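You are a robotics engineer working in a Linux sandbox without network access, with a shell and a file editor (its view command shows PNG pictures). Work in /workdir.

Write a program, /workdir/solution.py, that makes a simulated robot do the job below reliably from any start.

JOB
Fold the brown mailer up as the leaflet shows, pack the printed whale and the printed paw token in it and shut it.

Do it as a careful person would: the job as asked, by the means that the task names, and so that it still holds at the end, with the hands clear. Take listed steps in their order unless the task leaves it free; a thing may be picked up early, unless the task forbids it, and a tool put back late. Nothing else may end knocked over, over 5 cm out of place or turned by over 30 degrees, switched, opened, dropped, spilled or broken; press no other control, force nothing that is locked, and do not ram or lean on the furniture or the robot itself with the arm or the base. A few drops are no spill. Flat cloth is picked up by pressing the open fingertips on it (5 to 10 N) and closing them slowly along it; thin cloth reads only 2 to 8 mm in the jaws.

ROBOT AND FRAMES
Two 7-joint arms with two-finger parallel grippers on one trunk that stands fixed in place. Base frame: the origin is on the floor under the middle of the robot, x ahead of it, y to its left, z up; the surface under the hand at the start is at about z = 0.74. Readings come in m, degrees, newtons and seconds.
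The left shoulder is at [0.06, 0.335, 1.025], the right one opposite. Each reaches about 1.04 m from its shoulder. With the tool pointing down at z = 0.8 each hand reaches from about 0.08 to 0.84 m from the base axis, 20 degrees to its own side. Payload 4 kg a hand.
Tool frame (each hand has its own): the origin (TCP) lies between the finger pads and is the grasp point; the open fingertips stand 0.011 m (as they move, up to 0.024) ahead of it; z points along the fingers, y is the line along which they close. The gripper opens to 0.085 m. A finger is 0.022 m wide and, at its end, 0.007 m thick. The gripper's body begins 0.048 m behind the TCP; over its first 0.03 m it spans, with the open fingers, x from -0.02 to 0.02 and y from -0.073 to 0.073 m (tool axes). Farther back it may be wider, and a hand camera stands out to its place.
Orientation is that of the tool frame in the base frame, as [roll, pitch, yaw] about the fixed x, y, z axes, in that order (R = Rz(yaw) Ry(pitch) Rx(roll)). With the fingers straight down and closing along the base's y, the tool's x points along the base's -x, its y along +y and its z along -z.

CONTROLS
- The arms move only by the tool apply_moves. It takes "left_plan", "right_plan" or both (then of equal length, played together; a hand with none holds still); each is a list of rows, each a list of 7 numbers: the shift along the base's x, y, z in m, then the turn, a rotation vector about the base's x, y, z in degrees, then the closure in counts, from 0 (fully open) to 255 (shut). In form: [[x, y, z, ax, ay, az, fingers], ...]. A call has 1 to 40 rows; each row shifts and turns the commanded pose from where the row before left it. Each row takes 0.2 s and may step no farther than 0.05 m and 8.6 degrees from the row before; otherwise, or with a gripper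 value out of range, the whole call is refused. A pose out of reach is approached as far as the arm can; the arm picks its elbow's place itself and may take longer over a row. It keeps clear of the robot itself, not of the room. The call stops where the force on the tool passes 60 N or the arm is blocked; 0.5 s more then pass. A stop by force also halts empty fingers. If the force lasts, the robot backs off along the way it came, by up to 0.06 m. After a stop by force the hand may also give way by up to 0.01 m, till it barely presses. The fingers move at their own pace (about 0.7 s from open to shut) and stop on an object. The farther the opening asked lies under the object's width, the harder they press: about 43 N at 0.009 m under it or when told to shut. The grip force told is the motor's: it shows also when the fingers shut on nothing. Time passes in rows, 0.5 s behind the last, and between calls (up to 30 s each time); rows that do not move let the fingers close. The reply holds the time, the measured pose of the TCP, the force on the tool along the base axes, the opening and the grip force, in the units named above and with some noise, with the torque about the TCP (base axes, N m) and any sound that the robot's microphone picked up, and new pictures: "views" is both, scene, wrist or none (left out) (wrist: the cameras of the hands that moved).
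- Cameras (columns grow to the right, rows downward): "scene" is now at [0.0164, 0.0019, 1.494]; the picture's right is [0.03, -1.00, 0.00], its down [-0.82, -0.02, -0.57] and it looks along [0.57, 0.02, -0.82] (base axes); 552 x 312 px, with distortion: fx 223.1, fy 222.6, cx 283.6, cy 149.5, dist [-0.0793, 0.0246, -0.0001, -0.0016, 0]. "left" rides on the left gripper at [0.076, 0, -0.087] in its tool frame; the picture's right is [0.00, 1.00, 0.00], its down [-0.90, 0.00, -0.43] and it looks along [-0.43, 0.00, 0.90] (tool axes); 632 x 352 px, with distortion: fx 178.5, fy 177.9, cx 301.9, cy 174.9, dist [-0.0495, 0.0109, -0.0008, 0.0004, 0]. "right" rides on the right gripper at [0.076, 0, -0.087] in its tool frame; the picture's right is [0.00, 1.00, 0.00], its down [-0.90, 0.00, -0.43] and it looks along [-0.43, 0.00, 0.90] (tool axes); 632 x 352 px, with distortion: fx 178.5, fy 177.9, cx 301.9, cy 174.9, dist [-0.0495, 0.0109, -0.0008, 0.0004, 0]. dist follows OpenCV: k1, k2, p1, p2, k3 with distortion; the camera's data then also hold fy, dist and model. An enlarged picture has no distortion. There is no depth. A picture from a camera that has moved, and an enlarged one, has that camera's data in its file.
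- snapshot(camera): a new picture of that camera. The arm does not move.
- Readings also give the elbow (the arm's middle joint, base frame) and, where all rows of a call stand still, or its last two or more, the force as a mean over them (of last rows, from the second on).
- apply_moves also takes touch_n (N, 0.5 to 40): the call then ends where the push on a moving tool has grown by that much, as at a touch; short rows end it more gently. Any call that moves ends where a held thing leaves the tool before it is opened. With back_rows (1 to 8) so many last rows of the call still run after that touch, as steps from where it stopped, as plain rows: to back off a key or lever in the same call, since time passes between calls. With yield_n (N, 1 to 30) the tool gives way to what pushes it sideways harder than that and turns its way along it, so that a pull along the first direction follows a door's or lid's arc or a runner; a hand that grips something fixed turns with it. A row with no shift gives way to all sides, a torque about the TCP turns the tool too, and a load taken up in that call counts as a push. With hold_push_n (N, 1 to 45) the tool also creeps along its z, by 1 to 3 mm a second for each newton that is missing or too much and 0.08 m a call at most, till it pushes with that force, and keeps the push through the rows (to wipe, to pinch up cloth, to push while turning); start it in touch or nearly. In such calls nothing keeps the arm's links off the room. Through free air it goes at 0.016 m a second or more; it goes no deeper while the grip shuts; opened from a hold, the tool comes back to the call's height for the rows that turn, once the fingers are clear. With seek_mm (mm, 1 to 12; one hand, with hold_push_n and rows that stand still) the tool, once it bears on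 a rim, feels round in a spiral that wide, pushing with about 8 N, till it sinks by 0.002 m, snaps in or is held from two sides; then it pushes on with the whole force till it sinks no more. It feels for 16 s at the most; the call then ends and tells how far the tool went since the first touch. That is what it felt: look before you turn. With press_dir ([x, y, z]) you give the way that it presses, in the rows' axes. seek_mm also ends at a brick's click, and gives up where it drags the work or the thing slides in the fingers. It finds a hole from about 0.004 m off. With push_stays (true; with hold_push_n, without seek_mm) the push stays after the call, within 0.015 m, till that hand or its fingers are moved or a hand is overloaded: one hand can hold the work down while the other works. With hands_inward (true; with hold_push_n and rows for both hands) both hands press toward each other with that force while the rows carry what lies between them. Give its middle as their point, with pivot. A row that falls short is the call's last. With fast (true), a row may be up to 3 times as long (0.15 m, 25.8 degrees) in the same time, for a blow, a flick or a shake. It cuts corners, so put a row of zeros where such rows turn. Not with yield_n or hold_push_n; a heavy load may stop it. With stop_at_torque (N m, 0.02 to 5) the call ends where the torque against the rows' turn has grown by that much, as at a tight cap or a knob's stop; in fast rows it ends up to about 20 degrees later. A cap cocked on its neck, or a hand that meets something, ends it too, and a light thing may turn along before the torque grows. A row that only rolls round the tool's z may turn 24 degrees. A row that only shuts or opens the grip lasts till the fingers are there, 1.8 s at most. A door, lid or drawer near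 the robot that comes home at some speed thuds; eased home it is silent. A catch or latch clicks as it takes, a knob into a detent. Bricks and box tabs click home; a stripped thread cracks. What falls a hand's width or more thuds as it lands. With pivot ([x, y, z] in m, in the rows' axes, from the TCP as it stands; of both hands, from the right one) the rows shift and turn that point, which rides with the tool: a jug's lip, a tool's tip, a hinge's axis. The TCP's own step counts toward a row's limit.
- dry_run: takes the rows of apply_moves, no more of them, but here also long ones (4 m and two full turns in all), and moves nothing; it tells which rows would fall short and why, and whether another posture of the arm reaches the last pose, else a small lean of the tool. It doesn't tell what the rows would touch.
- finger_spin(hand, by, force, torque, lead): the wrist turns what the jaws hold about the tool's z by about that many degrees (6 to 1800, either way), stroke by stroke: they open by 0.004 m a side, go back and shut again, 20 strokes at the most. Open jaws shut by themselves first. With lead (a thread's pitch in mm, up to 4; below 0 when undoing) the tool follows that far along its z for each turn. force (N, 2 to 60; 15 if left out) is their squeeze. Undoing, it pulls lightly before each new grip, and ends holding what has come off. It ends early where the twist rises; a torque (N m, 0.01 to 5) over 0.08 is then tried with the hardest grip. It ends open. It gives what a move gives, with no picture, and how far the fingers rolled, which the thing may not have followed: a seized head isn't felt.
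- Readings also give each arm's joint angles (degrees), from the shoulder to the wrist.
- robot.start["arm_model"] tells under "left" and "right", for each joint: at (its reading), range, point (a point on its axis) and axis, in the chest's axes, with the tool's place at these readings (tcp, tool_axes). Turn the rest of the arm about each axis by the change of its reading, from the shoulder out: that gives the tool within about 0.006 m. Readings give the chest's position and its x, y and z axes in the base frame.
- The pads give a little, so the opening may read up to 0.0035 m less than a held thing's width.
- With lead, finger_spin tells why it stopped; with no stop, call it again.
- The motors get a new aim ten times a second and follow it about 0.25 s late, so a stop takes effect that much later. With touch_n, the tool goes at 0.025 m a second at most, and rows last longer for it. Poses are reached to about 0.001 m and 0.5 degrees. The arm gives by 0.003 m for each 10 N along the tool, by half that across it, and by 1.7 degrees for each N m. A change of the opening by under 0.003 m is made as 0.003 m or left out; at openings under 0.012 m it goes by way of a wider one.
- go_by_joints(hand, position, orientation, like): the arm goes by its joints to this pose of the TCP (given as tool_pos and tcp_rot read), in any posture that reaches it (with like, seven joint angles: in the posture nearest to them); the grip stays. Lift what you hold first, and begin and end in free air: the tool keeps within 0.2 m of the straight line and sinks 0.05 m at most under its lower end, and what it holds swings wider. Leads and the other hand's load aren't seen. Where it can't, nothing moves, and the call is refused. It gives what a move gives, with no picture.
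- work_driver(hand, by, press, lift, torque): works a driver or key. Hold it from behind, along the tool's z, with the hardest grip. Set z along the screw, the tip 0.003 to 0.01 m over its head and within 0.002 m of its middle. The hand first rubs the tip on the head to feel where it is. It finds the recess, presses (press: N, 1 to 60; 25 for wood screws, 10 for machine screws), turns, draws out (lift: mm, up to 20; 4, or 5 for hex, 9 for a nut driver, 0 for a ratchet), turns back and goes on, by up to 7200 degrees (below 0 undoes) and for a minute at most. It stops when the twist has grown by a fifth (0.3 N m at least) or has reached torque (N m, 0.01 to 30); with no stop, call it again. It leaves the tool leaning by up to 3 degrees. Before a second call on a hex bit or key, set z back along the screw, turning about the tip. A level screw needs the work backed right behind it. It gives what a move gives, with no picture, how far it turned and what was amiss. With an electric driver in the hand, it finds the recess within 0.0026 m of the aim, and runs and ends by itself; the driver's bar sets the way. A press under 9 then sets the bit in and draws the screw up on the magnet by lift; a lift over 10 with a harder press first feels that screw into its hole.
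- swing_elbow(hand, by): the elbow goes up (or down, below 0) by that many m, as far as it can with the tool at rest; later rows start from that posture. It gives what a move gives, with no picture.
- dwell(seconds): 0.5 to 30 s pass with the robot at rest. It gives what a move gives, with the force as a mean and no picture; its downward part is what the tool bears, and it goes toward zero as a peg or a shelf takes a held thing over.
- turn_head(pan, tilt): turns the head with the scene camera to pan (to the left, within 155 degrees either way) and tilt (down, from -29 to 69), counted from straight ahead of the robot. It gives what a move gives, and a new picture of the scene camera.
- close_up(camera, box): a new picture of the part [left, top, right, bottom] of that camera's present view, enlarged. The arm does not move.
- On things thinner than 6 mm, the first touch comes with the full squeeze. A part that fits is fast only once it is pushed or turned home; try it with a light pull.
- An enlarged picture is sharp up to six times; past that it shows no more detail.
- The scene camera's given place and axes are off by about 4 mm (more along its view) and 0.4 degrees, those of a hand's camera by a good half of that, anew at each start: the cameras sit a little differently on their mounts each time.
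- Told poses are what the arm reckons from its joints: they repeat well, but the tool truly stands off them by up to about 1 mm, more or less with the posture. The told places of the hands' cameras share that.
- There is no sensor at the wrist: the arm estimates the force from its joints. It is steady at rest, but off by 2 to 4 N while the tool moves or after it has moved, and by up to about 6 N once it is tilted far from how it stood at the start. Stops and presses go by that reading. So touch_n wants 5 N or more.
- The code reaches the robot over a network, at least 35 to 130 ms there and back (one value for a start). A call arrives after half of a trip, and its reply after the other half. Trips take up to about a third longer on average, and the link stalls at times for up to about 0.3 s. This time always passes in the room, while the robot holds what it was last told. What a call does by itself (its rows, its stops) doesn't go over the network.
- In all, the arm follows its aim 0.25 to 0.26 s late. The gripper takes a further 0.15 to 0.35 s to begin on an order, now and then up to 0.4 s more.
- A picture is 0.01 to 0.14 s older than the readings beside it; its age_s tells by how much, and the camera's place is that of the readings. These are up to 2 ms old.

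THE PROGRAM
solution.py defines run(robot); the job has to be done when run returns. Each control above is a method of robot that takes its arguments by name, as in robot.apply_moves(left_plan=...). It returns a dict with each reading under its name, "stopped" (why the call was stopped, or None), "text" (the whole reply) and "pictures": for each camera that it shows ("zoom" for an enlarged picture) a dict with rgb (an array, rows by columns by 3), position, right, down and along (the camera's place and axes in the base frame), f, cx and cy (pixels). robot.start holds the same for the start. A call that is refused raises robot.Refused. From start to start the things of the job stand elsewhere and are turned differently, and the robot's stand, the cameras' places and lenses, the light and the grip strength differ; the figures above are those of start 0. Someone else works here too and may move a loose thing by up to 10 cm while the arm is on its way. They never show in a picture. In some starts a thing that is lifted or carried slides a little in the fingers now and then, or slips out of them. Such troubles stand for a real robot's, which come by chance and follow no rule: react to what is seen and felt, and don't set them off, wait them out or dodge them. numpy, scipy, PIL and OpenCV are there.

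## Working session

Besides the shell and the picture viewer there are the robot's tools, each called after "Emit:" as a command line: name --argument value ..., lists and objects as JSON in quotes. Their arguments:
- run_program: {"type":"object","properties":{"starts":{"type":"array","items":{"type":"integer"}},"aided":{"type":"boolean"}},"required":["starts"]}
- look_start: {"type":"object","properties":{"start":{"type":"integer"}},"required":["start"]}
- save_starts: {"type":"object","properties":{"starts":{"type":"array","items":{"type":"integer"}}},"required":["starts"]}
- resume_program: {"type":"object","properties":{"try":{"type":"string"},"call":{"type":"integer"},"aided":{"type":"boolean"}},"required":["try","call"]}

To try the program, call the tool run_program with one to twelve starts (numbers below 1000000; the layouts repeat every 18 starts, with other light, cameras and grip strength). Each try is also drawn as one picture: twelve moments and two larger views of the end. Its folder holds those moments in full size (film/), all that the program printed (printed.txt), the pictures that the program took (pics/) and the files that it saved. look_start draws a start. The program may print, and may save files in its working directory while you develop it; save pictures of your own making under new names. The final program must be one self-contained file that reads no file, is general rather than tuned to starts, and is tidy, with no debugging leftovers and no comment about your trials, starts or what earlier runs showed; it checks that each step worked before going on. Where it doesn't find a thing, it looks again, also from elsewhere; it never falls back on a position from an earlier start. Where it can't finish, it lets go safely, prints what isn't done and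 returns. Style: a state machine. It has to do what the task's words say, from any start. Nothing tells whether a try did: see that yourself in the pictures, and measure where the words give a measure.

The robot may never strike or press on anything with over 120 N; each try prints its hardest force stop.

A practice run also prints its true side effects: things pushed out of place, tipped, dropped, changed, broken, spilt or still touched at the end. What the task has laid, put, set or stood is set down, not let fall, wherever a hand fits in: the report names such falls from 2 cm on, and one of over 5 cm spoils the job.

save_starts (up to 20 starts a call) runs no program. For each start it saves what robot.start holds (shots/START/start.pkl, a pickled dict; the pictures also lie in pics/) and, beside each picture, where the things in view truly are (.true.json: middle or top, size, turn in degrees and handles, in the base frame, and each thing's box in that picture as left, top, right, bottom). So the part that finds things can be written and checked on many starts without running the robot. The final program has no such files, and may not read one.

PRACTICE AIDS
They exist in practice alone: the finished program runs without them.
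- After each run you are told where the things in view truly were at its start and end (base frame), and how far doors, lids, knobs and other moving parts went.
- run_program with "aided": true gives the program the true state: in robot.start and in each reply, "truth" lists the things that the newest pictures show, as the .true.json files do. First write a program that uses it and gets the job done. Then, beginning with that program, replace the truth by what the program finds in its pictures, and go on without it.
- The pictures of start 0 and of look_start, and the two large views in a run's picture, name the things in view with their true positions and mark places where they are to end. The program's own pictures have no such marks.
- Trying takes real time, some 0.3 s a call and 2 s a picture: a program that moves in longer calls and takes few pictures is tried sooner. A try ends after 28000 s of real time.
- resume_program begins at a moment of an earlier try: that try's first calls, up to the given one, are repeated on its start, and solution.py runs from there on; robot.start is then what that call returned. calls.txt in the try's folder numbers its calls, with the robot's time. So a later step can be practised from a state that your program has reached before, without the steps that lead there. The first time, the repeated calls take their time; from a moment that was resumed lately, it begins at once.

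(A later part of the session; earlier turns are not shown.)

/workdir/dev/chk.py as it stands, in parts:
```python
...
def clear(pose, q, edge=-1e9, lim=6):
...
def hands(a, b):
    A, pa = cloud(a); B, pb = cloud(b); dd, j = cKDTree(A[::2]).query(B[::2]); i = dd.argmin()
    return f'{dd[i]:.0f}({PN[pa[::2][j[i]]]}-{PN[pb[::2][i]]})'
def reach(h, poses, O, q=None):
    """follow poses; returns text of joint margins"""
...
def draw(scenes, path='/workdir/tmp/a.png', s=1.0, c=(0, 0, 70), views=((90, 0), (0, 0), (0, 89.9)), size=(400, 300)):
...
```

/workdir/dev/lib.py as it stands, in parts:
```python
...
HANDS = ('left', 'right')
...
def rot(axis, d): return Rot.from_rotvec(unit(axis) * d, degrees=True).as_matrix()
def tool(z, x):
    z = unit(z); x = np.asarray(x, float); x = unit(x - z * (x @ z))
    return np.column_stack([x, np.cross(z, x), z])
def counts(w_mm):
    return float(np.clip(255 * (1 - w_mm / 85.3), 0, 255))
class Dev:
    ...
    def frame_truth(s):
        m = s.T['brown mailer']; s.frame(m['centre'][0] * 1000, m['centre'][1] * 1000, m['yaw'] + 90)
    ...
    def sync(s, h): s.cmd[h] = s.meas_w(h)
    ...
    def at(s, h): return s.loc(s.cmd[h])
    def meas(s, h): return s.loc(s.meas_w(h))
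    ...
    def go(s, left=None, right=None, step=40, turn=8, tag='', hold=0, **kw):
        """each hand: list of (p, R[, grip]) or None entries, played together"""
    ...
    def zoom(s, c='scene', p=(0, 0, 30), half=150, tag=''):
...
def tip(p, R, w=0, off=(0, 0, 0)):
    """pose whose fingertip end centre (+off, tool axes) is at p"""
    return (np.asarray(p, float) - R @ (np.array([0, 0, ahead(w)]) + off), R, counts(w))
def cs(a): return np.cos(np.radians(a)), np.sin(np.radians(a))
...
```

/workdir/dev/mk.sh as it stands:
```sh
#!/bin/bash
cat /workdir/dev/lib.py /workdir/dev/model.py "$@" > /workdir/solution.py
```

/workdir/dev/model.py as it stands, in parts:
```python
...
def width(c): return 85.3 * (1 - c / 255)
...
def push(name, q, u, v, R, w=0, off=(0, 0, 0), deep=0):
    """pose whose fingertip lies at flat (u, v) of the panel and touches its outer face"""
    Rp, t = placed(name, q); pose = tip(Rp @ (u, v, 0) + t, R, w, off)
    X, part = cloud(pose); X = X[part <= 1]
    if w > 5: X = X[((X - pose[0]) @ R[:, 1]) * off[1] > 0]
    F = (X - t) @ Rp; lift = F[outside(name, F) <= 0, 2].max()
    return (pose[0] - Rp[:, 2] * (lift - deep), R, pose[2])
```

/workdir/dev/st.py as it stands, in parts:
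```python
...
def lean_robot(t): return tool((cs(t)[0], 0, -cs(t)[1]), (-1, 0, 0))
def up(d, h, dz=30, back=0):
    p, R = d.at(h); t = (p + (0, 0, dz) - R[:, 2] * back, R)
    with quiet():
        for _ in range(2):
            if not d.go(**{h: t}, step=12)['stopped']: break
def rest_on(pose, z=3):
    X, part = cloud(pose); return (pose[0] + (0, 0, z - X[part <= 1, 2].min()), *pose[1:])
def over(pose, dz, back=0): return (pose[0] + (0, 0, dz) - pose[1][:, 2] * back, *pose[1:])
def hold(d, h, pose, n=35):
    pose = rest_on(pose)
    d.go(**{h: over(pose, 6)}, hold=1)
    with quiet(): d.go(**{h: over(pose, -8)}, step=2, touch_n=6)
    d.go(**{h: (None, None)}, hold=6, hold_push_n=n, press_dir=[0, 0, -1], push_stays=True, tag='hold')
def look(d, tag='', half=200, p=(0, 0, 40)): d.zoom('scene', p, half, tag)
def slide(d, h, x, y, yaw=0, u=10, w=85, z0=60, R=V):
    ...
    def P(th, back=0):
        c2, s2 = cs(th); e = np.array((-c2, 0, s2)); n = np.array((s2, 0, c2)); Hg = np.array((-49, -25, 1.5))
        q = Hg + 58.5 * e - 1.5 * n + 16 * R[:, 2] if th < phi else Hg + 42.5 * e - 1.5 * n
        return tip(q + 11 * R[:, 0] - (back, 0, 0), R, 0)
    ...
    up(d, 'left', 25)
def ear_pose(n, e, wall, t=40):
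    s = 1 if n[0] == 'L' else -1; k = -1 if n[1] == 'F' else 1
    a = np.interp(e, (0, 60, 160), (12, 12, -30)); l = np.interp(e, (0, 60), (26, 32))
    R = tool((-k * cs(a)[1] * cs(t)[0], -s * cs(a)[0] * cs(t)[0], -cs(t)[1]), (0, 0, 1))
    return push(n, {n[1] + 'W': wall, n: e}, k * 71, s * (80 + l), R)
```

```bash
cd /workdir; python3 - <<'EOF'
s=open('dev/st.py').read()
s=s.replace("def ear_pose(n, e, wall, t=40):","def ear_pose(n, e, wall, t=36):").replace("(12, 12, -30)","(5, 5, -22)")
s+='''
def side_R(s, t, a=0): return tool((cs(a)[1] * cs(t)[0], -s * cs(a)[0] * cs(t)[0], -cs(t)[1]), (0, 0, 1))
def ears(d, side, emax=160):
    s = 1 if side == 'L' else -1; B, A = HANDS if s == 1 else HANDS[::-1]
    H = rest_on(tip((0, -25 * s, 0), V, 40))
    d.go(**{B: tip((-20, 190 * s, 130), side_R(s, 55), 0)})
    d.go(**{A: [over(H, 90), over(H, 20)]})
    hold(d, A, H)
    for n in (side + 'FE', side + 'BE'):
        wall = d.T[{'F': 'front wall', 'B': 'back wall'}[n[1]]]['now']; P = lambda e: ear_pose(n, e, wall)
        p = P(-20); out = np.array((0, 45 * s, 25))
        d.go(**{B: [(p[0] + out, p[1], 255), p]}, tag='at ' + n)
        d.go(**{B: [P(e) for e in (0, 20, 40, 60)]}, tag='60', hold=1)
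        d.go(**{B: [P(e) for e in (80, 100, 120, 140, emax)]}, tag='max', hold=12)
        look(d, half=150)
        d.go(**{B: [P(e) for e in (140, 120, 100, 80, 60)]}, tag='back', hold=1)
        p = P(60); d.go(**{B: (p[0] + out, p[1])})
    up(d, A, 90)
'''
open('dev/st.py','w').write(s)
EOF
cat > tmp/c3.py <<'EOF'
exec(open('/workdir/dev/chk.py').read()); exec(open('/workdir/dev/st.py').read())
A=rest_on(tip((0,-25,0),V,40))
for n,q0 in (('LFE',{'FW':75,'BW':70}),('LBE',{'FW':75,'BW':70,'LFE':80})):
  ps=[]
  for e in (-20,0,60,120,140,160):
    w=q0[n[1]+'W']; p=ear_pose(n,e,w); q={**q0,n:e}; ps.append(p)
    print(n,e,p[0],clear(p,q,lim=9),hands(A,p))
  for y in (-70,70): print(y,reach('left',ps,(470,y)))
EOF
python3 tmp/c3.py
cat > dev/e13.py <<'EOF'
def run(robot):
    d = Dev(robot); d.frame_truth()
    d.go(left=tip((10,0,120),V,85), right=tip((-60,-225,200),V))
    slide(d,'left',470,0,u=0)
    up(d,'left',110)
    ears(d,'L')
    ears(d,'R')
    d.go(left=tip((0,220,200),V), right=tip((0,-225,200),V))
    look(d)
EOF
dev/mk.sh dev/st.py dev/e13.py
```

```text
LFE -20 [-86.8 115.8  28.9] {'LFE:back': 0, 'LFE:link': 6, 'table:pad': 6} 95(link-pad)
LFE 0 [-72.1 125.5  32.8] {'LFE:back': 0} 93(link-pad)
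LFE 60 [-35.1 125.4  42.7] {'LFE:pad': 0} 76(link-pad)
LFE 120 [-20.   90.7  45.3] {'LFE:pad': 0} 40(link-pad)
LFE 140 [-22.7  79.9  44.1] {'LFE:pad': 0} 32(link-pad)
LFE 160 [-29.   71.   41.9] {'LFE:pad': 0} 30(link-pad)
-70 14/J4 16/J4 23/J4 40/J4 44/J4 47/J2 q=[-22  79 -62  97  13  36  91]
70 17/J4 20/J4 26/J4 40/J4 44/J4 46/J2 q=[-40  80 -64  98  19  49  97]
LBE -20 [ 89.3 115.2  25.1] {'LBE:back': 0, 'LBE:link': 5, 'table:pad': 2} 98(link-pad)
LBE 0 [ 74.9 125.5  30.4] {'LBE:back': 0, 'table:pad': 7} 95(link-pad)
LBE 60 [ 37.6 125.6  43.9] {'LBE:pad': 0} 77(link-pad)
LBE 120 [22.9 90.3 47.3] {'LBE:pad': 0} 40(link-pad)
LBE 140 [25.8 79.4 45.6] {'LFE:link': 8, 'LBE:pad': 0} 32(link-pad)
LBE 160 [32.1 70.7 42.6] {'LFE:link': 0, 'LBE:pad': 0} 31(link-pad)
-70 50/J2 50/J2 45/J4 29/J4 26/J4 24/J4 q=[-21  73 -55 121   0 -22  75]
70 50/J2 49/J2 48/J4 29/J4 25/J4 22/J4 q=[-45  74 -57 123   8  -5  82]
```

Emit:
resume_program --try "016_start0" --call 48 --aided true

```text
start 0: the program ran to its end; ended at 176 s after 52 calls; force stops 0; side effects: none; picture: runs/017_start0/film.png
truly, at the start (base frame, m): brown mailer middle [0.54, -0.032, 0.741], turned -79.0 degrees; printed whale middle [0.546, 0.302, 0.748], turned 154.0 degrees; brown mailer inside top [0.544, -0.031, 0.743], turned -79.0 degrees; printed paw token middle [0.565, -0.351, 0.748], turned -108.0 degrees; brown mailer left inner wall middle [0.506, 0.142, 0.741], turned to -0.0 degrees (shut 90.0, open 0.0); brown mailer right front ear middle [0.484, -0.146, 0.741], turned to -0.0 degrees (shut 90.0, open 0.0); brown mailer right inner wall middle [0.575, -0.206, 0.741], turned to -0.0 degrees (shut 90.0, open 0.0); brown mailer right wall top middle [0.569, -0.175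, 0.741], turned to -0.0 degrees (shut 90.0, open 0.0); brown mailer left wall top middle [0.512, 0.111, 0.741], turned to -0.0 degrees (shut 90.0, open 0.0); brown mailer left front ear middle [0.445, 0.052, 0.741], turned to -0.0 degrees (shut 90.0, open 0.0); brown mailer right outer wall middle [0.562, -0.143, 0.741], turned to -0.0 degrees (shut 90.0, open 0.0); brown mailer left outer wall middle [0.518, 0.079, 0.741], turned to -0.0 degrees (shut 90.0, open 0.0); brown mailer left back ear middle [0.596, 0.082, 0.741], turned to 0.0 degrees (shut 90.0, open 0.0); brown mailer right back ear middle [0.635, -0.116, 0.741], turned to 0.0 degrees (shut 90.0, open 0.0); brown mailer front wall middle [0.464, -0.047, 0.741], turned to 0.0 degrees (shut 90.0, open 0.0); shipping box middle [0.688, -0.338, 0.77], turned 87.0 degrees
truly, at the end (base frame, m): brown mailer middle [0.472, -0.001, 0.741], turned -90.0 degrees; printed whale middle [0.546, 0.302, 0.748], turned 154.0 degrees; brown mailer inside top [0.476, -0.001, 0.743], turned -90.0 degrees; printed paw token middle [0.565, -0.351, 0.748], turned -108.0 degrees; brown mailer left lid wing middle [0.578, 0.092, 0.831], turned to 0.1 degrees (shut 90.0, open 0.0); brown mailer right lid wing middle [0.578, -0.094, 0.831], turned to 0.0 degrees (shut 90.0, open 0.0); brown mailer left inner wall middle [0.471, 0.177, 0.742], turned to -0.0 degrees (shut 90.0, open 0.0); brown mailer right inner wall middle [0.472, -0.179, 0.742], turned to -0.0 degrees (shut 90.0, open 0.0); brown mailer left wall top middle [0.471, 0.145, 0.742], turned to -0.0 degrees (shut 90.0, open 0.0); brown mailer left front ear middle [0.429, 0.081, 0.776], turned to 84.8 degrees (shut 90.0, open 0.0); brown mailer left back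 ear middle [0.518, 0.081, 0.777], turned to 83.4 degrees (shut 90.0, open 0.0); brown mailer right wall top middle [0.472, -0.147, 0.742], turned to 0.0 degrees (shut 90.0, open 0.0); brown mailer right front ear middle [0.43, -0.083, 0.776], turned to 85.8 degrees (shut 90.0, open 0.0); brown mailer right back ear middle [0.518, -0.082, 0.777], turned to 86.7 degrees (shut 90.0, open 0.0); brown mailer left outer wall middle [0.471, 0.112, 0.742], turned to 0.0 degrees (shut 90.0, open 0.0); brown mailer right outer wall middle [0.472, -0.114, 0.742], turned to 0.0 degrees (shut 90.0, open 0.0)
truly, parts that move: brown mailer left inner wall turns from 90 (shut) to 0 (open) degrees: -0 at the start, -0 to -0 on the way, -0 at the end; brown mailer right front ear turns from 90 (shut) to 0 (open) degrees: -0 at the start, -1 to 153.8 on the way, 85.8 at the end; brown mailer right inner wall turns from 90 (shut) to 0 (open) degrees: -0 at the start, -0 to -0 on the way, -0 at the end; brown mailer right wall top turns from 90 (shut) to 0 (open) degrees: -0 at the start, -0 to -0 on the way, 0 at the end; brown mailer left wall top turns from 90 (shut) to 0 (open) degrees: -0 at the start, -0 to -0 on the way, -0 at the end; brown mailer left front ear turns from 90 (shut) to 0 (open) degrees: -0 at the start, -1 to 150.2 on the way, 84.8 at the end; brown mailer right outer wall turns from 90 (shut) to 0 (open) degrees: -0 at the start, -0 to -0 on the way, 0 at the end; brown mailer left outer wall turns from 90 (shut) to 0 (open) degrees: -0 at the start, -0 to 0.1 on the way, 0 at the end
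0.3d F[0.8 6.9 8.1] w0.0  > BW=66.8 FW=65.7 LFE=84.8 LID=0.5 RFE=-1.0 | M [0. 0. 1.] yaw 0.0 tilt 0
#25 t125 60 | L [ 38.6 125.9  44.7] e[-0.7  0.2  0.1] 0.3d F[1.6 2.6 3.5] w0.0  > BW=79.9 FW=65.7 LBE=50.5 LFE=84.8 LID=0.5 RFE=-1.0 | M [0. 0. 1.] yaw 0.0 tilt 0
#26 t130 max | L [33.3 70.2 42.8] e[-0.9 -0.3 -0.1] 0.4d F[0.  4.1 2.7] w0.0  > BW=58.8 FW=65.7 LBE=149.8 LFE=84.8 LID=0.5 RFE=-1.0 | M [0. 0. 1.] yaw 0.0 tilt 0
#27 zoom scene   > BW=58.8 FW=65.7 LBE=149.8 LFE=84.8 LID=0.5 RFE=-1.0 | M [0. 0. 1.] yaw 0.0 tilt 0
#28 t132 back | L [ 38.2 124.9  44.5] e[-1.1 -0.8 -0.1] 0.5d F[1.7 1.7 3.4] w0.0  > BW=58.8 FW=65.7 LBE=83.4 LFE=84.8 RFE=-1.0 | M [0. 0. 1.] yaw 0.0 tilt 0
#36 t147 hold | L [ 0.3 24.  25.1] e[0. 0. 0.] 0.0d F[-7.5  8.4 36.4] w42.5  > BW=58.8 FW=65.7 LBE=83.4 LFE=84.8 LID=0.5 RFE=-1.0 | M [0. 0. 1.] yaw 0.0 tilt 0
#37 t149 at RFE | R [ -91.3 -113.6   23. ] e[0.7 0.7 1.8] 0.2d F[-1.3 -3.6  4.1] w0.0  > BW=58.8 FW=65.7 LBE=83.4 LFE=84.8 LID=0.5 RFE=-1.0 | M [0. 0. 1.] yaw 0.0 tilt 0
#38 t150 60 | R [ -39.6 -125.4   46.2] e[0.3 0.4 1.4] 0.2d F[-0.9  0.1 -0.8] w0.0  > BW=58.8 FW=85.3 LBE=83.4 LFE=84.8 LID=0.5 RFE=45.9 | M [0. 0. 1.] yaw 0.0 tilt 0
#39 t154 max | R [-34.4 -70.9  44. ] e[ 0.5 -0.5  1.1] 0.1d F[ 2.9 -2.3  0.4] w0.0  > BW=58.8 FW=64.4 LBE=83.4 LFE=84.8 LID=0.5 RFE=153.8 | M [0. 0. 1.] yaw 0.0 tilt 0
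#40 zoom scene   > BW=58.8 FW=64.4 LBE=83.4 LFE=84.8 LID=0.5 RFE=153.8 | M [0. 0. 1.] yaw 0.0 tilt 0
#41 t157 back | R [ -39.2 -125.6   45.3] e[0.7 0.2 0.5] 0.1d F[ 1.   0.2 -1.3] w0.0  > BW=58.8 FW=64.2 LBE=83.4 LFE=84.8 LID=0.4 RFE=85.8 | M [0. 0. 1.] yaw 0.0 tilt 0
#43 t160 at RBE | R [  99.1 -118.    23.2] e[ 4.2 -4.8  8.5] 0.4d F[ -1.5 -10.4  16.4] w0.0  > BW=58.8 FW=64.2 LBE=83.4 LFE=84.8 RFE=85.8 | M [0. 0. 1.] yaw 0.0 tilt 0
#44 t161 60 | R [  43.9 -126.1   46. ] e[ 0.3 -0.1  0.2] 0.3d F[ 2.5 -2.3 -0.3] w0.0  > BW=79.4 FW=64.2 LBE=83.4 LFE=84.8 LID=0.4 RBE=44.4 RFE=85.8 | M [0. 0. 1.] yaw 0.0 tilt 0
#45 t165 max | R [ 39.6 -70.2  43.1] e[ 0.9  0.  -0.1] 0.2d F[ 0.  -1.4  0.8] w0.0  > BW=57.5 FW=64.2 LBE=83.4 LFE=84.8 LID=0.4 RBE=155.3 RFE=85.8 | M [0. 0. 1.] yaw 0.0 tilt 0
#46 zoom scene   > BW=57.5 FW=64.2 LBE=83.4 LFE=84.8 LID=0.4 RBE=155.3 RFE=85.8 | M [0. 0. 1.] yaw 0.0 tilt 0
#47 t167 back | R [  44.  -125.8   45.9] e[0.4 0.2 0.1] 0.2d F[0.3 0.5 1.3] w0.0  > BW=57.2 FW=64.2 LBE=83.4 LFE=84.8 RBE=86.7 RFE=85.8 | M [1. 0. 1.] yaw 0.0 tilt 0
#52 zoom scene   > LBE=83.4 LFE=84.8 RBE=86.7 RFE=85.8 | M [1. 0. 1.] yaw 0.0 tilt 0
```

```bash
cd /workdir; cat >> dev/st.py <<'EOF'
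def lean_out(s, tau): return tool((0, -s * cs(tau)[1], -cs(tau)[0]), (-1, 0, 0))
def turned(pose, axis, ang, pivot):
    Q = rot(axis, ang); return (Q @ (pose[0] - pivot) + pivot, Q @ pose[1], *pose[2:])
def flap_pose(side, ow, rho, tau, w=0, r=42, u=-15):
    s = 1 if side == 'L' else -1; wt = min(90, max(rho / 2, rho - 10))
    q = {side + 'OW': ow, side + 'WT': wt, side + 'IW': rho - wt}
    off = (0, -s * (w / 2 + 3.5), 0) if w else (0, 0, 0)
    return push(side + 'IW', q, u, s * (149 + r), lean_out(s, tau), w, off), q
def pinch_pose(side, beta, r, zo, gap=0, u=-5):
    s = 1 if side == 'L' else -1; c, n = cs(beta)
    Pi = np.array((u, s * (76.4 - r * c - 1.5 * n), 60.9 - r * n + 1.5 * c)); Po = np.array((u, s * (84.5 + gap), zo))
    tau = np.degrees(np.arctan2(Pi[2] - Po[2], abs(Po[1] - Pi[1])))
    return tip((Pi + Po) / 2, lean_out(s, tau), np.linalg.norm(Po - Pi)), {side + 'OW': 90, side + 'WT': 90, side + 'IW': beta}
def wall_grip(s, w, u=-49): return tip((u, -32 * s, 33), tool((0, s * .5, -.866), (0, s, 0)), w)
ROLL = ((12, 58, 8), (20, 56, 30), (30, 52, 55), (50, 45, 70), (70, 36, 68), (90, 27, 62))
PINCH = ((15, 40, 33, 2), (30, 38, 28, 0), (45, 36, 26, 0), (60, 35, 25, 0), (75, 34, 26, 0))
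def side_wall(d, side):
    s = 1 if side == 'L' else -1; B, A = HANDS if s == 1 else HANDS[::-1]
    E = rest_on(tip((-15, 191 * s, 0), lean_out(s, 58), 0), 4); out = np.array((0, 32 * s, 8))
    G0 = wall_grip(s, 64, -54); G = wall_grip(s, 0); G = (G[0] + G[1][:, 2] * 0.5, G[1], 255)
    d.go(**{A: [over(G0, 110, 20), over(G0, 0, 50), G0], B: [over(E, 150, 20), (E[0] + out + (0, 0, 40), E[1], 255), (E[0] + out, E[1])]})
    d.go(**{A: G}, step=3, hold=4, tag='grip')
    d.go(**{A: turned(G, (s, 0, 0), 10, np.array((0, -84 * s, 0)))}, turn=2, hold=1, tag='roll')
    look(d, half=220)
    d.go(**{B: E}, step=12, tag='under')
    d.go(**{A: over(G, -1)}, turn=2, hold=1, tag='level')
    d.go(**{B: [flap_pose(side, a, 11, 58)[0] for a in (10, 20, 30, 45, 60, 75, 90)]}, hold=1, tag='up')
    look(d, half=150)
    d.go(**{B: [flap_pose(side, 90, *a)[0] for a in ROLL[:4]]}, step=8, hold=2, tag='50')
    d.go(**{B: [flap_pose(side, 90, *a)[0] for a in ROLL[4:]]}, step=8, hold=2, tag='90')
    look(d, half=150)
    for a in PINCH[:2], PINCH[2:4], PINCH[4:]: d.go(**{B: [pinch_pose(side, *b)[0] for b in a]}, step=4, hold=2, tag=f'pinch {a[-1][0]}')
    look(d, half=150)
    P = pinch_pose(side, 90, 33, 28)[0]
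    d.go(**{B: P}, step=3, hold=2, tag='90')
    d.go(**{B: (P[0], P[1], 255)}, hold=4, tag='shut')
    d.go(**{B: (P[0], P[1], counts(30))}, hold=3, tag='open')
    up(d, B, 90)
    d.go(**{A: (G0[0], G0[1], counts(64))}, step=3, hold=3, tag='let go')
    up(d, A, 20, 70)
    look(d, half=150)
EOF
cat > tmp/c4.py <<'EOF'
exec(open('/workdir/dev/chk.py').read()); exec(open('/workdir/dev/st.py').read())
q0={'FW':90,'BW':65,'LFE':85,'LBE':85,'RFE':85,'RBE':85}
A=wall_grip(1,3); print(clear(A,q0,lim=12), clear(wall_grip(1,64,-54),{**q0,'FW':64},lim=12))
q2={**q0,'BW':90,'RFE':90,'RBE':90,'ROW':90,'RWT':90,'RIW':90}; print(clear(A,q2,lim=12), clear(wall_grip(1,64,-54),q2,lim=12))
L=[flap_pose('L',a,11,58) for a in (8,30,60,90)]+[flap_pose('L',90,*a) for a in ROLL]+[pinch_pose('L',*a) for a in PINCH]+[pinch_pose('L',90,33,28)]
for p,q in L: print(list(q.values()),p[0],round(width(p[2])),clear(p,{**q0,**q},lim=6),hands(A,p))
for y in (-70,70): print(y,reach('left',[p for p,q in L],(470,y)),reach('right',[A],(470,y)))
draw([({**q0,**L[i][1]},[L[i][0],A]) for i in (7,11)],s=1.2,c=(0,30,80))
EOF
python3 tmp/c4.py
```

```text
{'FW:pad': 0, 'FW:link': 1, 'RFE:link': 8} {'FW:pad': 10}
{'FW:pad': 0, 'FW:link': 1, 'RFE:link': 8, 'ROW:link': 9, 'RWT:link': 4, 'RIW:link': 4} {'RFE:link': 11, 'ROW:link': 9, 'RWT:link': 4, 'RIW:link': 4}
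[8, 5.5, 5.5] [-15.  213.6  23.1] 0 {'LIW:back': 0, 'table:link': 3} 215(pad-pad)
[30, 5.5, 5.5] [-15.  198.5  68. ] 0 {'LIW:back': 0} 200(pad-pad)
[60, 5.5, 5.5] [-15.  156.2 109.2] 0 {'LIW:pad': 0} 158(cam-pad)
[90, 5.5, 5.5] [-15.   98.8 122.3] 0 {'LIW:pad': 0} 101(cam-pad)
[90, 6.0, 6.0] [-15.  101.  115.7] 8 {'LIW:pad': 0} 103(cam-pad)
[90, 10.0, 10.0] [-15.   99.7 105.6] 30 {'LIW:pad': 0} 99(cam-pad)
[90, 20, 10] [-15.   96.3  92.4] 55 {'LIW:pad': 0} 91(cam-link)
[90, 40, 10] [-15.   86.4  78.5] 70 {'LIW:pad': 0} 74(cam-link)
[90, 60, 10] [-15.   78.9  72.4] 68 {'LIW:pad': 0} 64(cam-link)
[90, 80, 10] [-15.   73.6  65.9] 62 {'LIW:pad': 0} 56(cam-link)
[90, 90, 15] [-5.  69.3 61.6] 53 {'LFE:pad': 1, 'LOW:pad': 2, 'LIW:pad': 0} 47(cam-link)
[90, 90, 30] [-5.  71.1 56.2] 44 {'LFE:pad': -1, 'LOW:pad': 0, 'LIW:pad': 0} 50(cam-link)
[90, 90, 45] [-5.  73.9 53.3] 36 {'LFE:pad': -1, 'LBE:pad': 6, 'LOW:pad': 0, 'LIW:pad': 0} 52(cam-link)
[90, 90, 60] [-5.  76.5 51.4] 28 {'LFE:pad': -1, 'LBE:pad': 6, 'LOW:pad': 0, 'LIW:pad': 0} 55(cam-link)
[90, 90, 75] [-5.  78.5 51.4] 19 {'LFE:pad': -1, 'LBE:pad': 6, 'LOW:pad': 0, 'LWT:pad': 6, 'LIW:pad': 0} 56(cam-link)
[90, 90, 90] [-5.  79.4 52.4] 10 {'LFE:pad': -1, 'LOW:pad': 0, 'LWT:pad': 1, 'LIW:pad': 0} 42(cam-cam)
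-70 32/J4 30/J4 29/J4 29/J4 29/J4 29/J4 29/J4 30/J4 33/J4 28/J7 23/J7 24/J7 22/J7 19/J7 14/J7 7/J7 q=[  77   71   82   92  -71   81 -168] 24/J4 q=[-32  62 -66 121  62  28  21]
70 41/J4 38/J4 34/J4 31/J4 31/J4 30/J4 30/J4 28/J4 28/J4 29/J4 31/J4 31/J4 32/J4 33/J4 34/J4 28/J7 q=[  67   63   78  108  -67   71 -147] 33/J4 q=[ -8  60 -61 112  66  25   3]
```

```bash
cd /workdir; sed -i 's/tip((u, -32 \* s, 33)/tip((u, -28 * s, 37)/' dev/st.py
cat > dev/e14.py <<'EOF'
def run(robot):
    d = Dev(robot); d.frame_truth()
    side_wall(d,'L')
    print(d.r['left_joint angles'], d.r['right_joint angles'])
    d.go(left=tip((0,220,200),V), right=tip((-150,0,130),lean_robot(55),85))
    d.zoom('right',(0,50,30),130)
    look(d)
EOF
dev/mk.sh dev/st.py dev/e14.py
```

```text
(no output)
```

Emit:
resume_program --try "017_start0" --call 100 --aided true

```text
start 0: the program ran to its end; ended at 214 s after 26 calls; force stops 0; side effects: none; picture: runs/018_start0/film.png
truly, at the start (base frame, m): brown mailer middle [0.54, -0.032, 0.741], turned -79.0 degrees; printed whale middle [0.546, 0.302, 0.748], turned 154.0 degrees; brown mailer inside top [0.544, -0.031, 0.743], turned -79.0 degrees; printed paw token middle [0.565, -0.351, 0.748], turned -108.0 degrees; brown mailer left inner wall middle [0.506, 0.142, 0.741], turned to -0.0 degrees (shut 90.0, open 0.0); brown mailer right front ear middle [0.484, -0.146, 0.741], turned to -0.0 degrees (shut 90.0, open 0.0); brown mailer right inner wall middle [0.575, -0.206, 0.741], turned to -0.0 degrees (shut 90.0, open 0.0); brown mailer right wall top middle [0.569, -0.175, 0.741], turned to -0.0 degrees (shut 90.0, open 0.0); brown mailer left wall top middle [0.512, 0.111, 0.741], turned to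 -0.0 degrees (shut 90.0, open 0.0); brown mailer left front ear middle [0.445, 0.052, 0.741], turned to -0.0 degrees (shut 90.0, open 0.0); brown mailer right outer wall middle [0.562, -0.143, 0.741], turned to -0.0 degrees (shut 90.0, open 0.0); brown mailer left outer wall middle [0.518, 0.079, 0.741], turned to -0.0 degrees (shut 90.0, open 0.0); brown mailer left back ear middle [0.596, 0.082, 0.741], turned to 0.0 degrees (shut 90.0, open 0.0); brown mailer right back ear middle [0.635, -0.116, 0.741], turned to 0.0 degrees (shut 90.0, open 0.0); brown mailer front wall middle [0.464, -0.047, 0.741], turned to 0.0 degrees (shut 90.0, open 0.0); shipping box middle [0.688, -0.338, 0.77], turned 87.0 degrees
truly, at the end (base frame, m): brown mailer middle [0.473, -0.003, 0.741], turned -90.0 degrees; printed whale middle [0.546, 0.302, 0.748], turned 154.0 degrees; brown mailer inside top [0.477, -0.003, 0.743], turned -90.0 degrees; printed paw token middle [0.565, -0.351, 0.748], turned -108.0 degrees; brown mailer front wall middle [0.417, -0.003, 0.77], turned to 75.8 degrees (shut 90.0, open 0.0); brown mailer left front ear middle [0.438, 0.079, 0.774], turned to 84.8 degrees (shut 90.0, open 0.0); brown mailer right front ear middle [0.438, -0.085, 0.774], turned to 85.7 degrees (shut 90.0, open 0.0); brown mailer left inner wall middle [0.474, 0.092, 0.807], turned to 61.8 degrees (shut 90.0, open 0.0); brown mailer left wall top middle [0.474, 0.117, 0.791], turned to 40.0 degrees (shut 90.0, open 0.0); brown mailer left lid wing middle [0.576, 0.09, 0.833], turned to 0.1 degrees (shut 90.0, open 0.0); brown mailer left outer wall middle [0.474, 0.099, 0.765], turned to 50.8 degrees (shut 90.0, open 0.0); brown mailer right outer wall middle [0.473, -0.116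, 0.742], turned to 0.6 degrees (shut 90.0, open 0.0); brown mailer left back ear middle [0.518, 0.079, 0.776], turned to 82.9 degrees (shut 90.0, open 0.0); brown mailer right back ear middle [0.518, -0.085, 0.776], turned to 86.5 degrees (shut 90.0, open 0.0); brown mailer back wall middle [0.537, -0.003, 0.767], turned to 59.7 degrees (shut 90.0, open 0.0); brown mailer right wall top middle [0.473, -0.149, 0.742], turned to 0.1 degrees (shut 90.0, open 0.0)
truly, parts that move: brown mailer left inner wall turns from 90 (shut) to 0 (open) degrees: -0 at the start, -0 to 111.1 on the way, 61.8 at the end; brown mailer right front ear turns from 90 (shut) to 0 (open) degrees: -0 at the start, -1 to 153.8 on the way, 85.7 at the end; brown mailer right inner wall turns from 90 (shut) to 0 (open) degrees: -0 at the start, -0 to -0 on the way, 0 at the end; brown mailer right wall top turns from 90 (shut) to 0 (open) degrees: -0 at the start, -0 to 0.1 on the way, 0.1 at the end; brown mailer left wall top turns from 90 (shut) to 0 (open) degrees: -0 at the start, -0 to 72.5 on the way, 40 at the end; brown mailer left front ear turns from 90 (shut) to 0 (open) degrees: -0 at the start, -1 to 150.2 on the way, 84.8 at the end; brown mailer right outer wall turns from 90 (shut) to 0 (open) degrees: -0 at the start, -0 to 9.9 on the way, 0.6 at the end; brown mailer left outer wall turns from 90 (shut) to 0 (open) degrees: -0 at the start, -0 to 90.4 on the way, 50.8 at the end
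33.8 RBE=86.5 RFE=85.7 ROW=0.8 | M [ 2. -2.  2.] yaw 0.0 tilt 0
#11 t194 90 | L [-15.5  74.3  66.1] e[-0.5  0.7  0.2] 0.3d F[1.  3.5 2.1] w61.9  > BW=58.7 FW=89.7 LBE=89.9 LFE=89.8 LIW=24.6 LOW=90.3 LWT=65.8 RBE=86.5 RFE=85.7 ROW=0.7 | M [ 2. -3.  2.] yaw 0.0 tilt 0
#12 zoom scene   > BW=58.8 FW=89.6 LBE=89.9 LFE=89.8 LIW=24.5 LOW=90.3 LWT=65.8 RBE=86.5 RFE=85.7 ROW=0.7 | M [ 2. -3.  2.] yaw 0.0 tilt 0
#13 t196 pinch 30 | L [-5.6 71.7 57. ] e[-0.6  0.6  0.8] 0.1d F[0.7 2.3 4.3] w44.3  > BW=59.4 FW=89.5 LBE=89.4 LFE=89.5 LIW=50.2 LOW=89.9 LWT=71.9 RBE=86.5 RFE=85.7 ROW=0.7 | M [ 2. -2.  2.] yaw 0.0 tilt 0
#14 t198 pinch 60 | L [-5.6 77.2 51.4] e[-0.6  0.7 -0. ] 0.3d F[ 0.9 -1.2  1.5] w27.4  > BW=59.6 FW=89.6 LBE=88.0 LFE=89.2 LIW=79.4 LOW=87.6 LWT=72.2 RBE=86.5 RFE=85.7 ROW=0.7 | M [ 1. -1.  2.] yaw 0.0 tilt 0
#15 t199 pinch 75 | L [-5.9 78.2 50.8] e[-0.9 -0.3 -0.6] 0.3d F[-0.5 -0.3  0.3] w18.4  > BW=59.6 FW=89.7 LBE=88.7 LFE=89.3 LIW=93.0 LOW=88.8 LWT=72.4 RBE=86.5 RFE=85.7 ROW=0.6 | M [ 1. -1.  2.] yaw 0.0 tilt 0
#16 zoom scene   > BW=59.6 FW=89.7 LBE=88.7 LFE=89.3 LIW=93.0 LOW=88.8 LWT=72.5 RBE=86.5 RFE=85.7 ROW=0.6 | M [ 1. -1.  2.] yaw 0.0 tilt 0
#17 t200 90 | L [-5.8 79.2 52.4] e[-0.8 -0.2 -0. ] 0.3d F[-0.2 -3.6  0.4] w9.7  > BW=59.6 FW=89.7 LBE=89.5 LFE=89.5 LIW=110.4 LOW=90.0 LWT=69.6 RBE=86.5 RFE=85.7 ROW=0.6 | M [ 1. -1.  2.] yaw 0.0 tilt 0
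#18 t202 shut | L [-5.8 79.1 52.5] e[-0.8 -0.3  0.1] 0.4d F[-0.1 -3.9  0.8] w9.4  > BW=59.6 FW=89.7 LBE=89.5 LFE=89.5 LIW=111.1 LOW=90.0 LWT=69.0 RBE=86.5 RFE=85.7 ROW=0.6 | M [ 1. -1.  2.] yaw 0.0 tilt 0
#19 t204 open | L [-6.  80.  52.6] e[-1.   0.6  0.2] 0.4d F[-1.5 -1.9  0.1] w29.9  > BW=59.6 FW=89.7 LBE=88.7 LFE=89.3 LIW=100.5 LOW=88.7 LWT=62.6 RBE=86.5 RFE=85.7 ROW=0.6 | M [ 1. -1.  2.] yaw 0.0 tilt 0
#21 t208 let go | R [-53.4 -36.8  51.7] e[ 0.6  0.1 -0.8] 0.4d F[-0.4  0.1  1.1] w63.7  > BW=59.7 FW=75.8 LBE=82.9 LFE=84.8 LIW=61.8 LOW=50.8 LWT=40.0 RBE=86.5 RFE=85.7 ROW=0.6 | M [ 1. -2.  1.] yaw 0.0 tilt 0
#23 zoom scene   > BW=59.7 FW=75.8 LBE=82.9 LFE=84.8 LIW=61.8 LOW=50.8 LWT=40.0 RBE=86.5 RFE=85.7 ROW=0.6 | M [ 1. -2.  1.] yaw 0.0 tilt 0
[0.1, 45.0, -54.6, 92.6, 39.8, 64.2, 114.8] [-17.6, 36.9, -48.0, 116.7, -2.7, 24.9, 70.8]
#25 zoom right   > BW=59.7 FW=75.8 LBE=82.9 LFE=84.8 LIW=61.8 LOW=50.8 LWT=40.0 RBE=86.5 RFE=85.7 ROW=0.6 | M [ 1. -2.  1.] yaw 0.0 tilt 0
#26 zoom scene   > BW=59.7 FW=75.8 LBE=82.9 LFE=84.8 LIW=61.8 LOW=50.8 LWT=40.0 RBE=86.5 RFE=85.7 ROW=0.6 | M [ 1. -2.  1.] yaw 0.0 tilt 0
```

```bash
cd /workdir; head -11 runs/018_start0/printed.txt | sed 's/RBE=86.[0-9] RFE=85.[0-9]//' | cut -c1-250; python3 dev/sheet.py last 3 0.9 -6
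```

```text
#2 t182 grip | R [-48.6 -40.1  57.6] e[ 0.4 -0.2  0. ] 0.2d F[ 0.9 -0.1  0. ] w2.9  > BW=58.1 FW=89.6 LBE=83.3 LFE=84.7  | M [ 1. -2.  2.] yaw 0.0 tilt 0
#3 t184 roll | R [-48.9 -50.8  64.7] e[ 0.1 -0.3  0.4] 0.3d F[0.9 0.2 2.3] w2.9  > BW=58.2 FW=89.9 LBE=83.3 LFE=84.7  ROW=9.9 | M [ 1. -4. 16.] yaw 0.0 tilt 10
#5 zoom scene   > BW=58.2 FW=89.9 LBE=83.3 LFE=84.7  ROW=9.9 | M [ 1. -4. 16.] yaw 0.0 tilt 10
#6 t186 under | L [-16.  211.8  22.7] e[-1.   0.3 -0.1] 0.1d F[2.6 0.7 1.9] w0.0  > BW=58.2 FW=89.9 LBE=83.3 LFE=84.7  ROW=9.8 | M [ 1. -3. 16.] yaw 0.0 tilt 10
#7 t187 level | R [-48.1 -40.1  57.8] e[ 0.9 -0.2  1.2] 0.2d F[-0.4 -2.1  4.4] w2.9  > BW=58.2 FW=89.9 LBE=83.3 LFE=84.7 LIW=4.5 LOW=9.6 LWT=5.1  ROW=0.8 | M [ 1. -2.  2.] yaw 0.0 tilt 0
#8 t189 up | L [-15.9  99.5 122.6] e[-0.9  0.7  0.3] 0.2d F[2.3 4.3 2.6] w0.0  > BW=58.3 FW=89.7 LBE=87.9 LFE=89.2 LIW=6.0 LOW=87.4 LWT=6.6  ROW=0.8 | M [ 2. -2.  2.] yaw 0.0 tilt 0
#9 zoom scene   > BW=58.3 FW=89.7 LBE=87.9 LFE=89.2 LIW=5.9 LOW=87.5 LWT=6.6  ROW=0.8 | M [ 2. -2.  2.] yaw 0.0 tilt 0
#10 t192 50 | L [-15.8  87.3  79.1] e[-0.8  0.9  0.6] 0.2d F[1.1 2.1 4.1] w70.6  > BW=58.3 FW=89.6 LBE=90.1 LFE=90.1 LIW=12.9 LOW=90.4 LWT=33.8  ROW=0.8 | M [ 2. -2.  2.] yaw 0.0 tilt 0
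#11 t194 90 | L [-15.5  74.3  66.1] e[-0.5  0.7  0.2] 0.3d F[1.  3.5 2.1] w61.9  > BW=58.7 FW=89.7 LBE=89.9 LFE=89.8 LIW=24.6 LOW=90.3 LWT=65.8  ROW=0.7 | M [ 2. -3.  2.] yaw 0.0 tilt 0
#12 zoom scene   > BW=58.8 FW=89.6 LBE=89.9 LFE=89.8 LIW=24.5 LOW=90.3 LWT=65.8  ROW=0.7 | M [ 2. -3.  2.] yaw 0.0 tilt 0
#13 t196 pinch 30 | L [-5.6 71.7 57. ] e[-0.6  0.6  0.8] 0.1d F[0.7 2.3 4.3] w44.3  > BW=59.4 FW=89.5 LBE=89.4 LFE=89.5 LIW=50.2 LOW=89.9 LWT=71.9  ROW=0.7 | M [ 2. -2.  2.] yaw 0.0 tilt 0
/workdir/runs/018_start0 6
```

View /workdir/tmp/sheet.png

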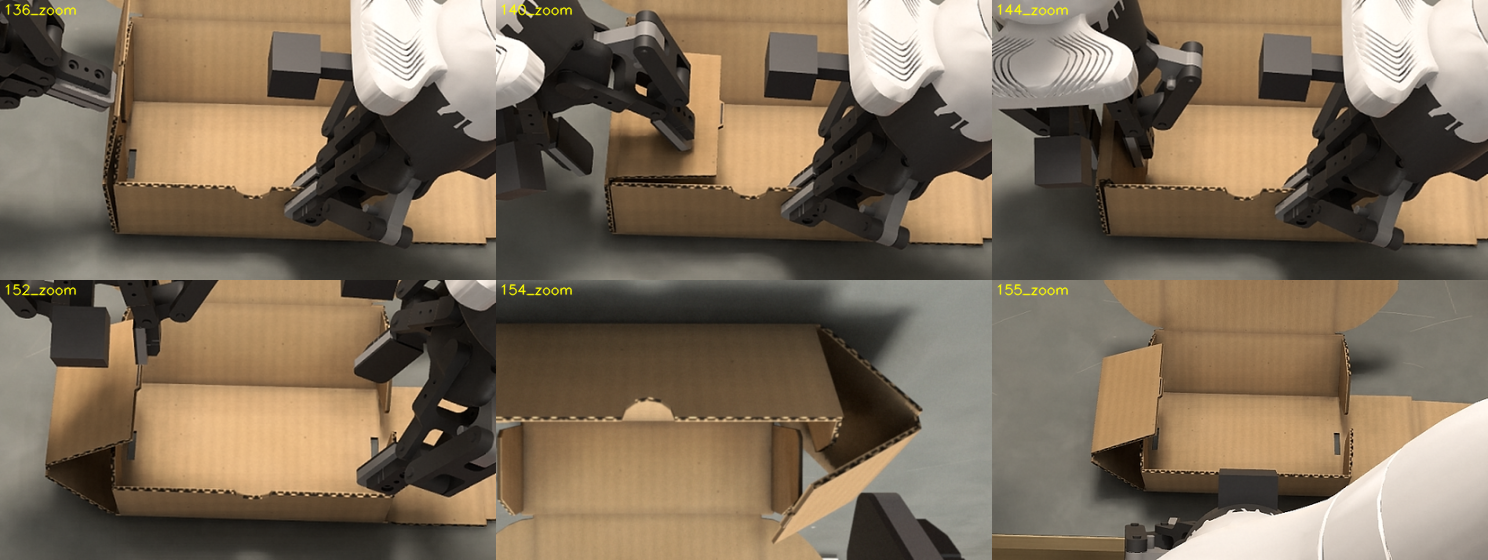

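```bash
cd /workdir; cat > dev/e15.py <<'EOF'
def run(robot):
    d = Dev(robot, grip={'left':255,'right':255}); d.frame_truth()
    p,R=d.at('left')
    for dz in (3,6,9,12,15):
        r=d.go(left=(p-(0,0,dz),R), step=1.5, hold=2, tag=f'down {dz}')
        if r['stopped']: break
    p,R=d.meas('left'); d.sync('left')
    d.go(left=(p,R,counts(30)), hold=3, tag='open')
    up(d,'left',90)
    d.go(right=(None,None,counts(64)), hold=4, tag='let go')
    up(d,'right',20,70)
    d.go(left=tip((0,220,200),V), right=tip((-150,0,130),lean_robot(55),85))
    d.zoom('right',(0,50,30),130)
    look(d)
EOF
dev/mk.sh dev/st.py dev/e15.py; sed -n '116,120p' runs/018_start0/calls.txt
```

```text
116 198.8 s close_up
117 200.2 s apply_moves
118 202.2 s apply_moves
119 204.2 s apply_moves
120 206.4 s apply_moves
```

Emit:
resume_program --try "018_start0" --call 118 --aided true

```text
start 0: the program ran to its end; ended at 224 s after 13 calls; force stops 0; side effects: none; picture: runs/019_start0/film.png
truly, at the start (base frame, m): brown mailer middle [0.54, -0.032, 0.741], turned -79.0 degrees; printed whale middle [0.546, 0.302, 0.748], turned 154.0 degrees; brown mailer inside top [0.544, -0.031, 0.743], turned -79.0 degrees; printed paw token middle [0.565, -0.351, 0.748], turned -108.0 degrees; brown mailer left inner wall middle [0.506, 0.142, 0.741], turned to -0.0 degrees (shut 90.0, open 0.0); brown mailer right front ear middle [0.484, -0.146, 0.741], turned to -0.0 degrees (shut 90.0, open 0.0); brown mailer right inner wall middle [0.575, -0.206, 0.741], turned to -0.0 degrees (shut 90.0, open 0.0); brown mailer right wall top middle [0.569, -0.175, 0.741], turned to -0.0 degrees (shut 90.0, open 0.0); brown mailer left wall top middle [0.512,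 0.111, 0.741], turned to -0.0 degrees (shut 90.0, open 0.0); brown mailer left front ear middle [0.445, 0.052, 0.741], turned to -0.0 degrees (shut 90.0, open 0.0); brown mailer right outer wall middle [0.562, -0.143, 0.741], turned to -0.0 degrees (shut 90.0, open 0.0); brown mailer left outer wall middle [0.518, 0.079, 0.741], turned to -0.0 degrees (shut 90.0, open 0.0); brown mailer left back ear middle [0.596, 0.082, 0.741], turned to 0.0 degrees (shut 90.0, open 0.0); brown mailer right back ear middle [0.635, -0.116, 0.741], turned to 0.0 degrees (shut 90.0, open 0.0); brown mailer front wall middle [0.464, -0.047, 0.741], turned to 0.0 degrees (shut 90.0, open 0.0); shipping box middle [0.688, -0.338, 0.77], turned 87.0 degrees
truly, at the end (base frame, m): brown mailer middle [0.473, -0.005, 0.741], turned -90.0 degrees; printed whale middle [0.546, 0.302, 0.748], turned 154.0 degrees; brown mailer inside top [0.477, -0.005, 0.743], turned -90.0 degrees; printed paw token middle [0.565, -0.351, 0.748], turned -108.0 degrees; brown mailer front wall middle [0.417, -0.005, 0.77], turned to 75.8 degrees (shut 90.0, open 0.0); brown mailer left front ear middle [0.438, 0.077, 0.774], turned to 84.8 degrees (shut 90.0, open 0.0); brown mailer right front ear middle [0.437, -0.086, 0.774], turned to 85.7 degrees (shut 90.0, open 0.0); brown mailer left wall top middle [0.473, 0.115, 0.791], turned to 40.0 degrees (shut 90.0, open 0.0); brown mailer left inner wall middle [0.473, 0.089, 0.805], turned to 66.0 degrees (shut 90.0, open 0.0); brown mailer left lid wing middle [0.576, 0.088, 0.834], turned to 0.1 degrees (shut 90.0, open 0.0); brown mailer left outer wall middle [0.473, 0.097, 0.765], turned to 51.1 degrees (shut 90.0, open 0.0); brown mailer left back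 ear middle [0.518, 0.078, 0.776], turned to 82.8 degrees (shut 90.0, open 0.0); brown mailer right outer wall middle [0.473, -0.118, 0.742], turned to 0.6 degrees (shut 90.0, open 0.0); brown mailer right back ear middle [0.517, -0.086, 0.776], turned to 86.5 degrees (shut 90.0, open 0.0); brown mailer back wall middle [0.537, -0.005, 0.767], turned to 59.9 degrees (shut 90.0, open 0.0); brown mailer right wall top middle [0.472, -0.151, 0.742], turned to 0.1 degrees (shut 90.0, open 0.0)
truly, parts that move: brown mailer left inner wall turns from 90 (shut) to 0 (open) degrees: -0 at the start, -0 to 111.4 on the way, 66 at the end; brown mailer right front ear turns from 90 (shut) to 0 (open) degrees: -0 at the start, -0 to 85.8 on the way, 85.7 at the end; brown mailer right inner wall turns from 90 (shut) to 0 (open) degrees: -0 at the start, -0 to -0 on the way, 0 at the end; brown mailer right wall top turns from 90 (shut) to 0 (open) degrees: -0 at the start, -0 to 0.1 on the way, 0.1 at the end; brown mailer left wall top turns from 90 (shut) to 0 (open) degrees: -0 at the start, -0 to 72.5 on the way, 40 at the end; brown mailer left front ear turns from 90 (shut) to 0 (open) degrees: -0 at the start, -0 to 90.1 on the way, 84.8 at the end; brown mailer right outer wall turns from 90 (shut) to 0 (open) degrees: -0 at the start, -0 to 9.9 on the way, 0.6 at the end; brown mailer left outer wall turns from 90 (shut) to 0 (open) degrees: -0 at the start, -0 to 90.4 on the way, 51.1 at the end
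#1 t204 down 3 | L [-6.5 80.1 52.4] e[ 0.3 -0.1  2.8] 0.1d F[-2.8 -2.3  7.4] w9.4  > BW=59.6 FW=89.7 LBE=89.7 LFE=89.6 LIW=111.2 LOW=90.2 LWT=68.9 RBE=86.5 RFE=85.7 ROW=0.6 | M [0. 0. 2.] yaw 0.0 tilt 0
#2 t205 down 6 | L [-6.3 80.  52.4] e[ 0.5 -0.2  5.8] 0.2d F[-1.6 -1.8 12.4] w9.4  > BW=59.6 FW=89.7 LBE=89.9 LFE=89.7 LIW=111.4 LOW=90.3 LWT=68.7 RBE=86.5 RFE=85.7 ROW=0.6 | M [0. 0. 2.] yaw 0.0 tilt 0
#3 t206 down 9 | L [-6.3 79.9 52.4] e[ 0.5 -0.3  8.8] 0.3d F[-4.3 -0.4 17.2] w9.4  > BW=59.6 FW=89.7 LBE=89.9 LFE=89.8 LIW=111.4 LOW=90.3 LWT=68.7 RBE=86.5 RFE=85.7 ROW=0.6 | M [0. 0. 2.] yaw 0.0 tilt 0
#4 t208 down 12 | L [-6.3 79.9 52.3] e[ 0.5 -0.3 11.7] 0.4d F[-5.   1.3 25.6] w9.4  > BW=59.6 FW=89.7 LBE=89.9 LFE=89.8 LIW=111.3 LOW=90.4 LWT=68.7 RBE=86.5 RFE=85.7 ROW=0.6 | M [0. 0. 1.] yaw 0.0 tilt 0
#5 t209 down 15 | L [-6.3 79.8 52.3] e[ 0.5 -0.4 14.7] 0.4d F[-6.8  2.1 29.5] w9.4  > BW=59.6 FW=89.7 LBE=90.0 LFE=89.8 LIW=111.2 LOW=90.4 LWT=68.9 RBE=86.5 RFE=85.7 ROW=0.6 | M [0. 0. 1.] yaw 0.0 tilt 0
#6 t212 open | L [-6.4 79.2 52.1] e[-0.1 -0.6 -0.2] 0.2d F[-0.5  0.   2.4] w29.9  > BW=59.6 FW=89.7 LBE=88.6 LFE=89.3 LIW=100.2 LOW=88.5 LWT=61.0 RBE=86.5 RFE=85.7 ROW=0.6 | M [ 0. -1.  2.] yaw 0.0 tilt 0
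#8 t218 let go | R [-50.4 -41.   57. ] e[-0.4 -2.7 -0.4] 0.3d F[0.3 0.1 2.2] w63.7  > BW=59.9 FW=75.8 LBE=82.8 LFE=84.8 LIW=66.0 LOW=51.1 LWT=40.0 RBE=86.5 RFE=85.7 ROW=0.6 | M [ 0. -3.  1.] yaw 0.0 tilt 0
#11 zoom right   > BW=59.9 FW=75.8 LBE=82.8 LFE=84.8 LIW=66.0 LOW=51.1 LWT=40.0 RBE=86.5 RFE=85.7 ROW=0.6 | M [ 0. -3.  1.] yaw 0.0 tilt 0
#13 zoom scene   > BW=59.9 FW=75.8 LBE=82.8 LFE=84.8 LIW=66.0 LOW=51.1 LWT=40.0 RBE=86.5 RFE=85.7 ROW=0.6 | M [ 0. -3.  1.] yaw 0.0 tilt 0
```

```bash
cd /workdir; cat > dev/e16.py <<'EOF'
def run(robot):
    d = Dev(robot); d.frame_truth(); d.verbose=False
    # camera straight down over a point
    def camdown(p,h):
        R=tool((-.43,0,-.903),(-1,0,0)); return (np.array((*p,h))-R@(76,0,-87),R,0)
    d.go(right=tip((-60,-300,250),V), left=camdown((78,100),200))
    d.zoom('left',(78,100,3),75)
    d.go(left=camdown((155,95),200))
    d.zoom('left',(155,95,3),100)
    d.go(left=camdown((0,170),200))
    d.zoom('left',(0,170,3),100)
    d.go(left=camdown((-78,100),200))
    d.zoom('left',(-78,100,3),75)
    print(d.O, d.T['brown mailer'])
EOF
dev/mk.sh dev/st.py dev/e16.py
```

```text
(no output)
```

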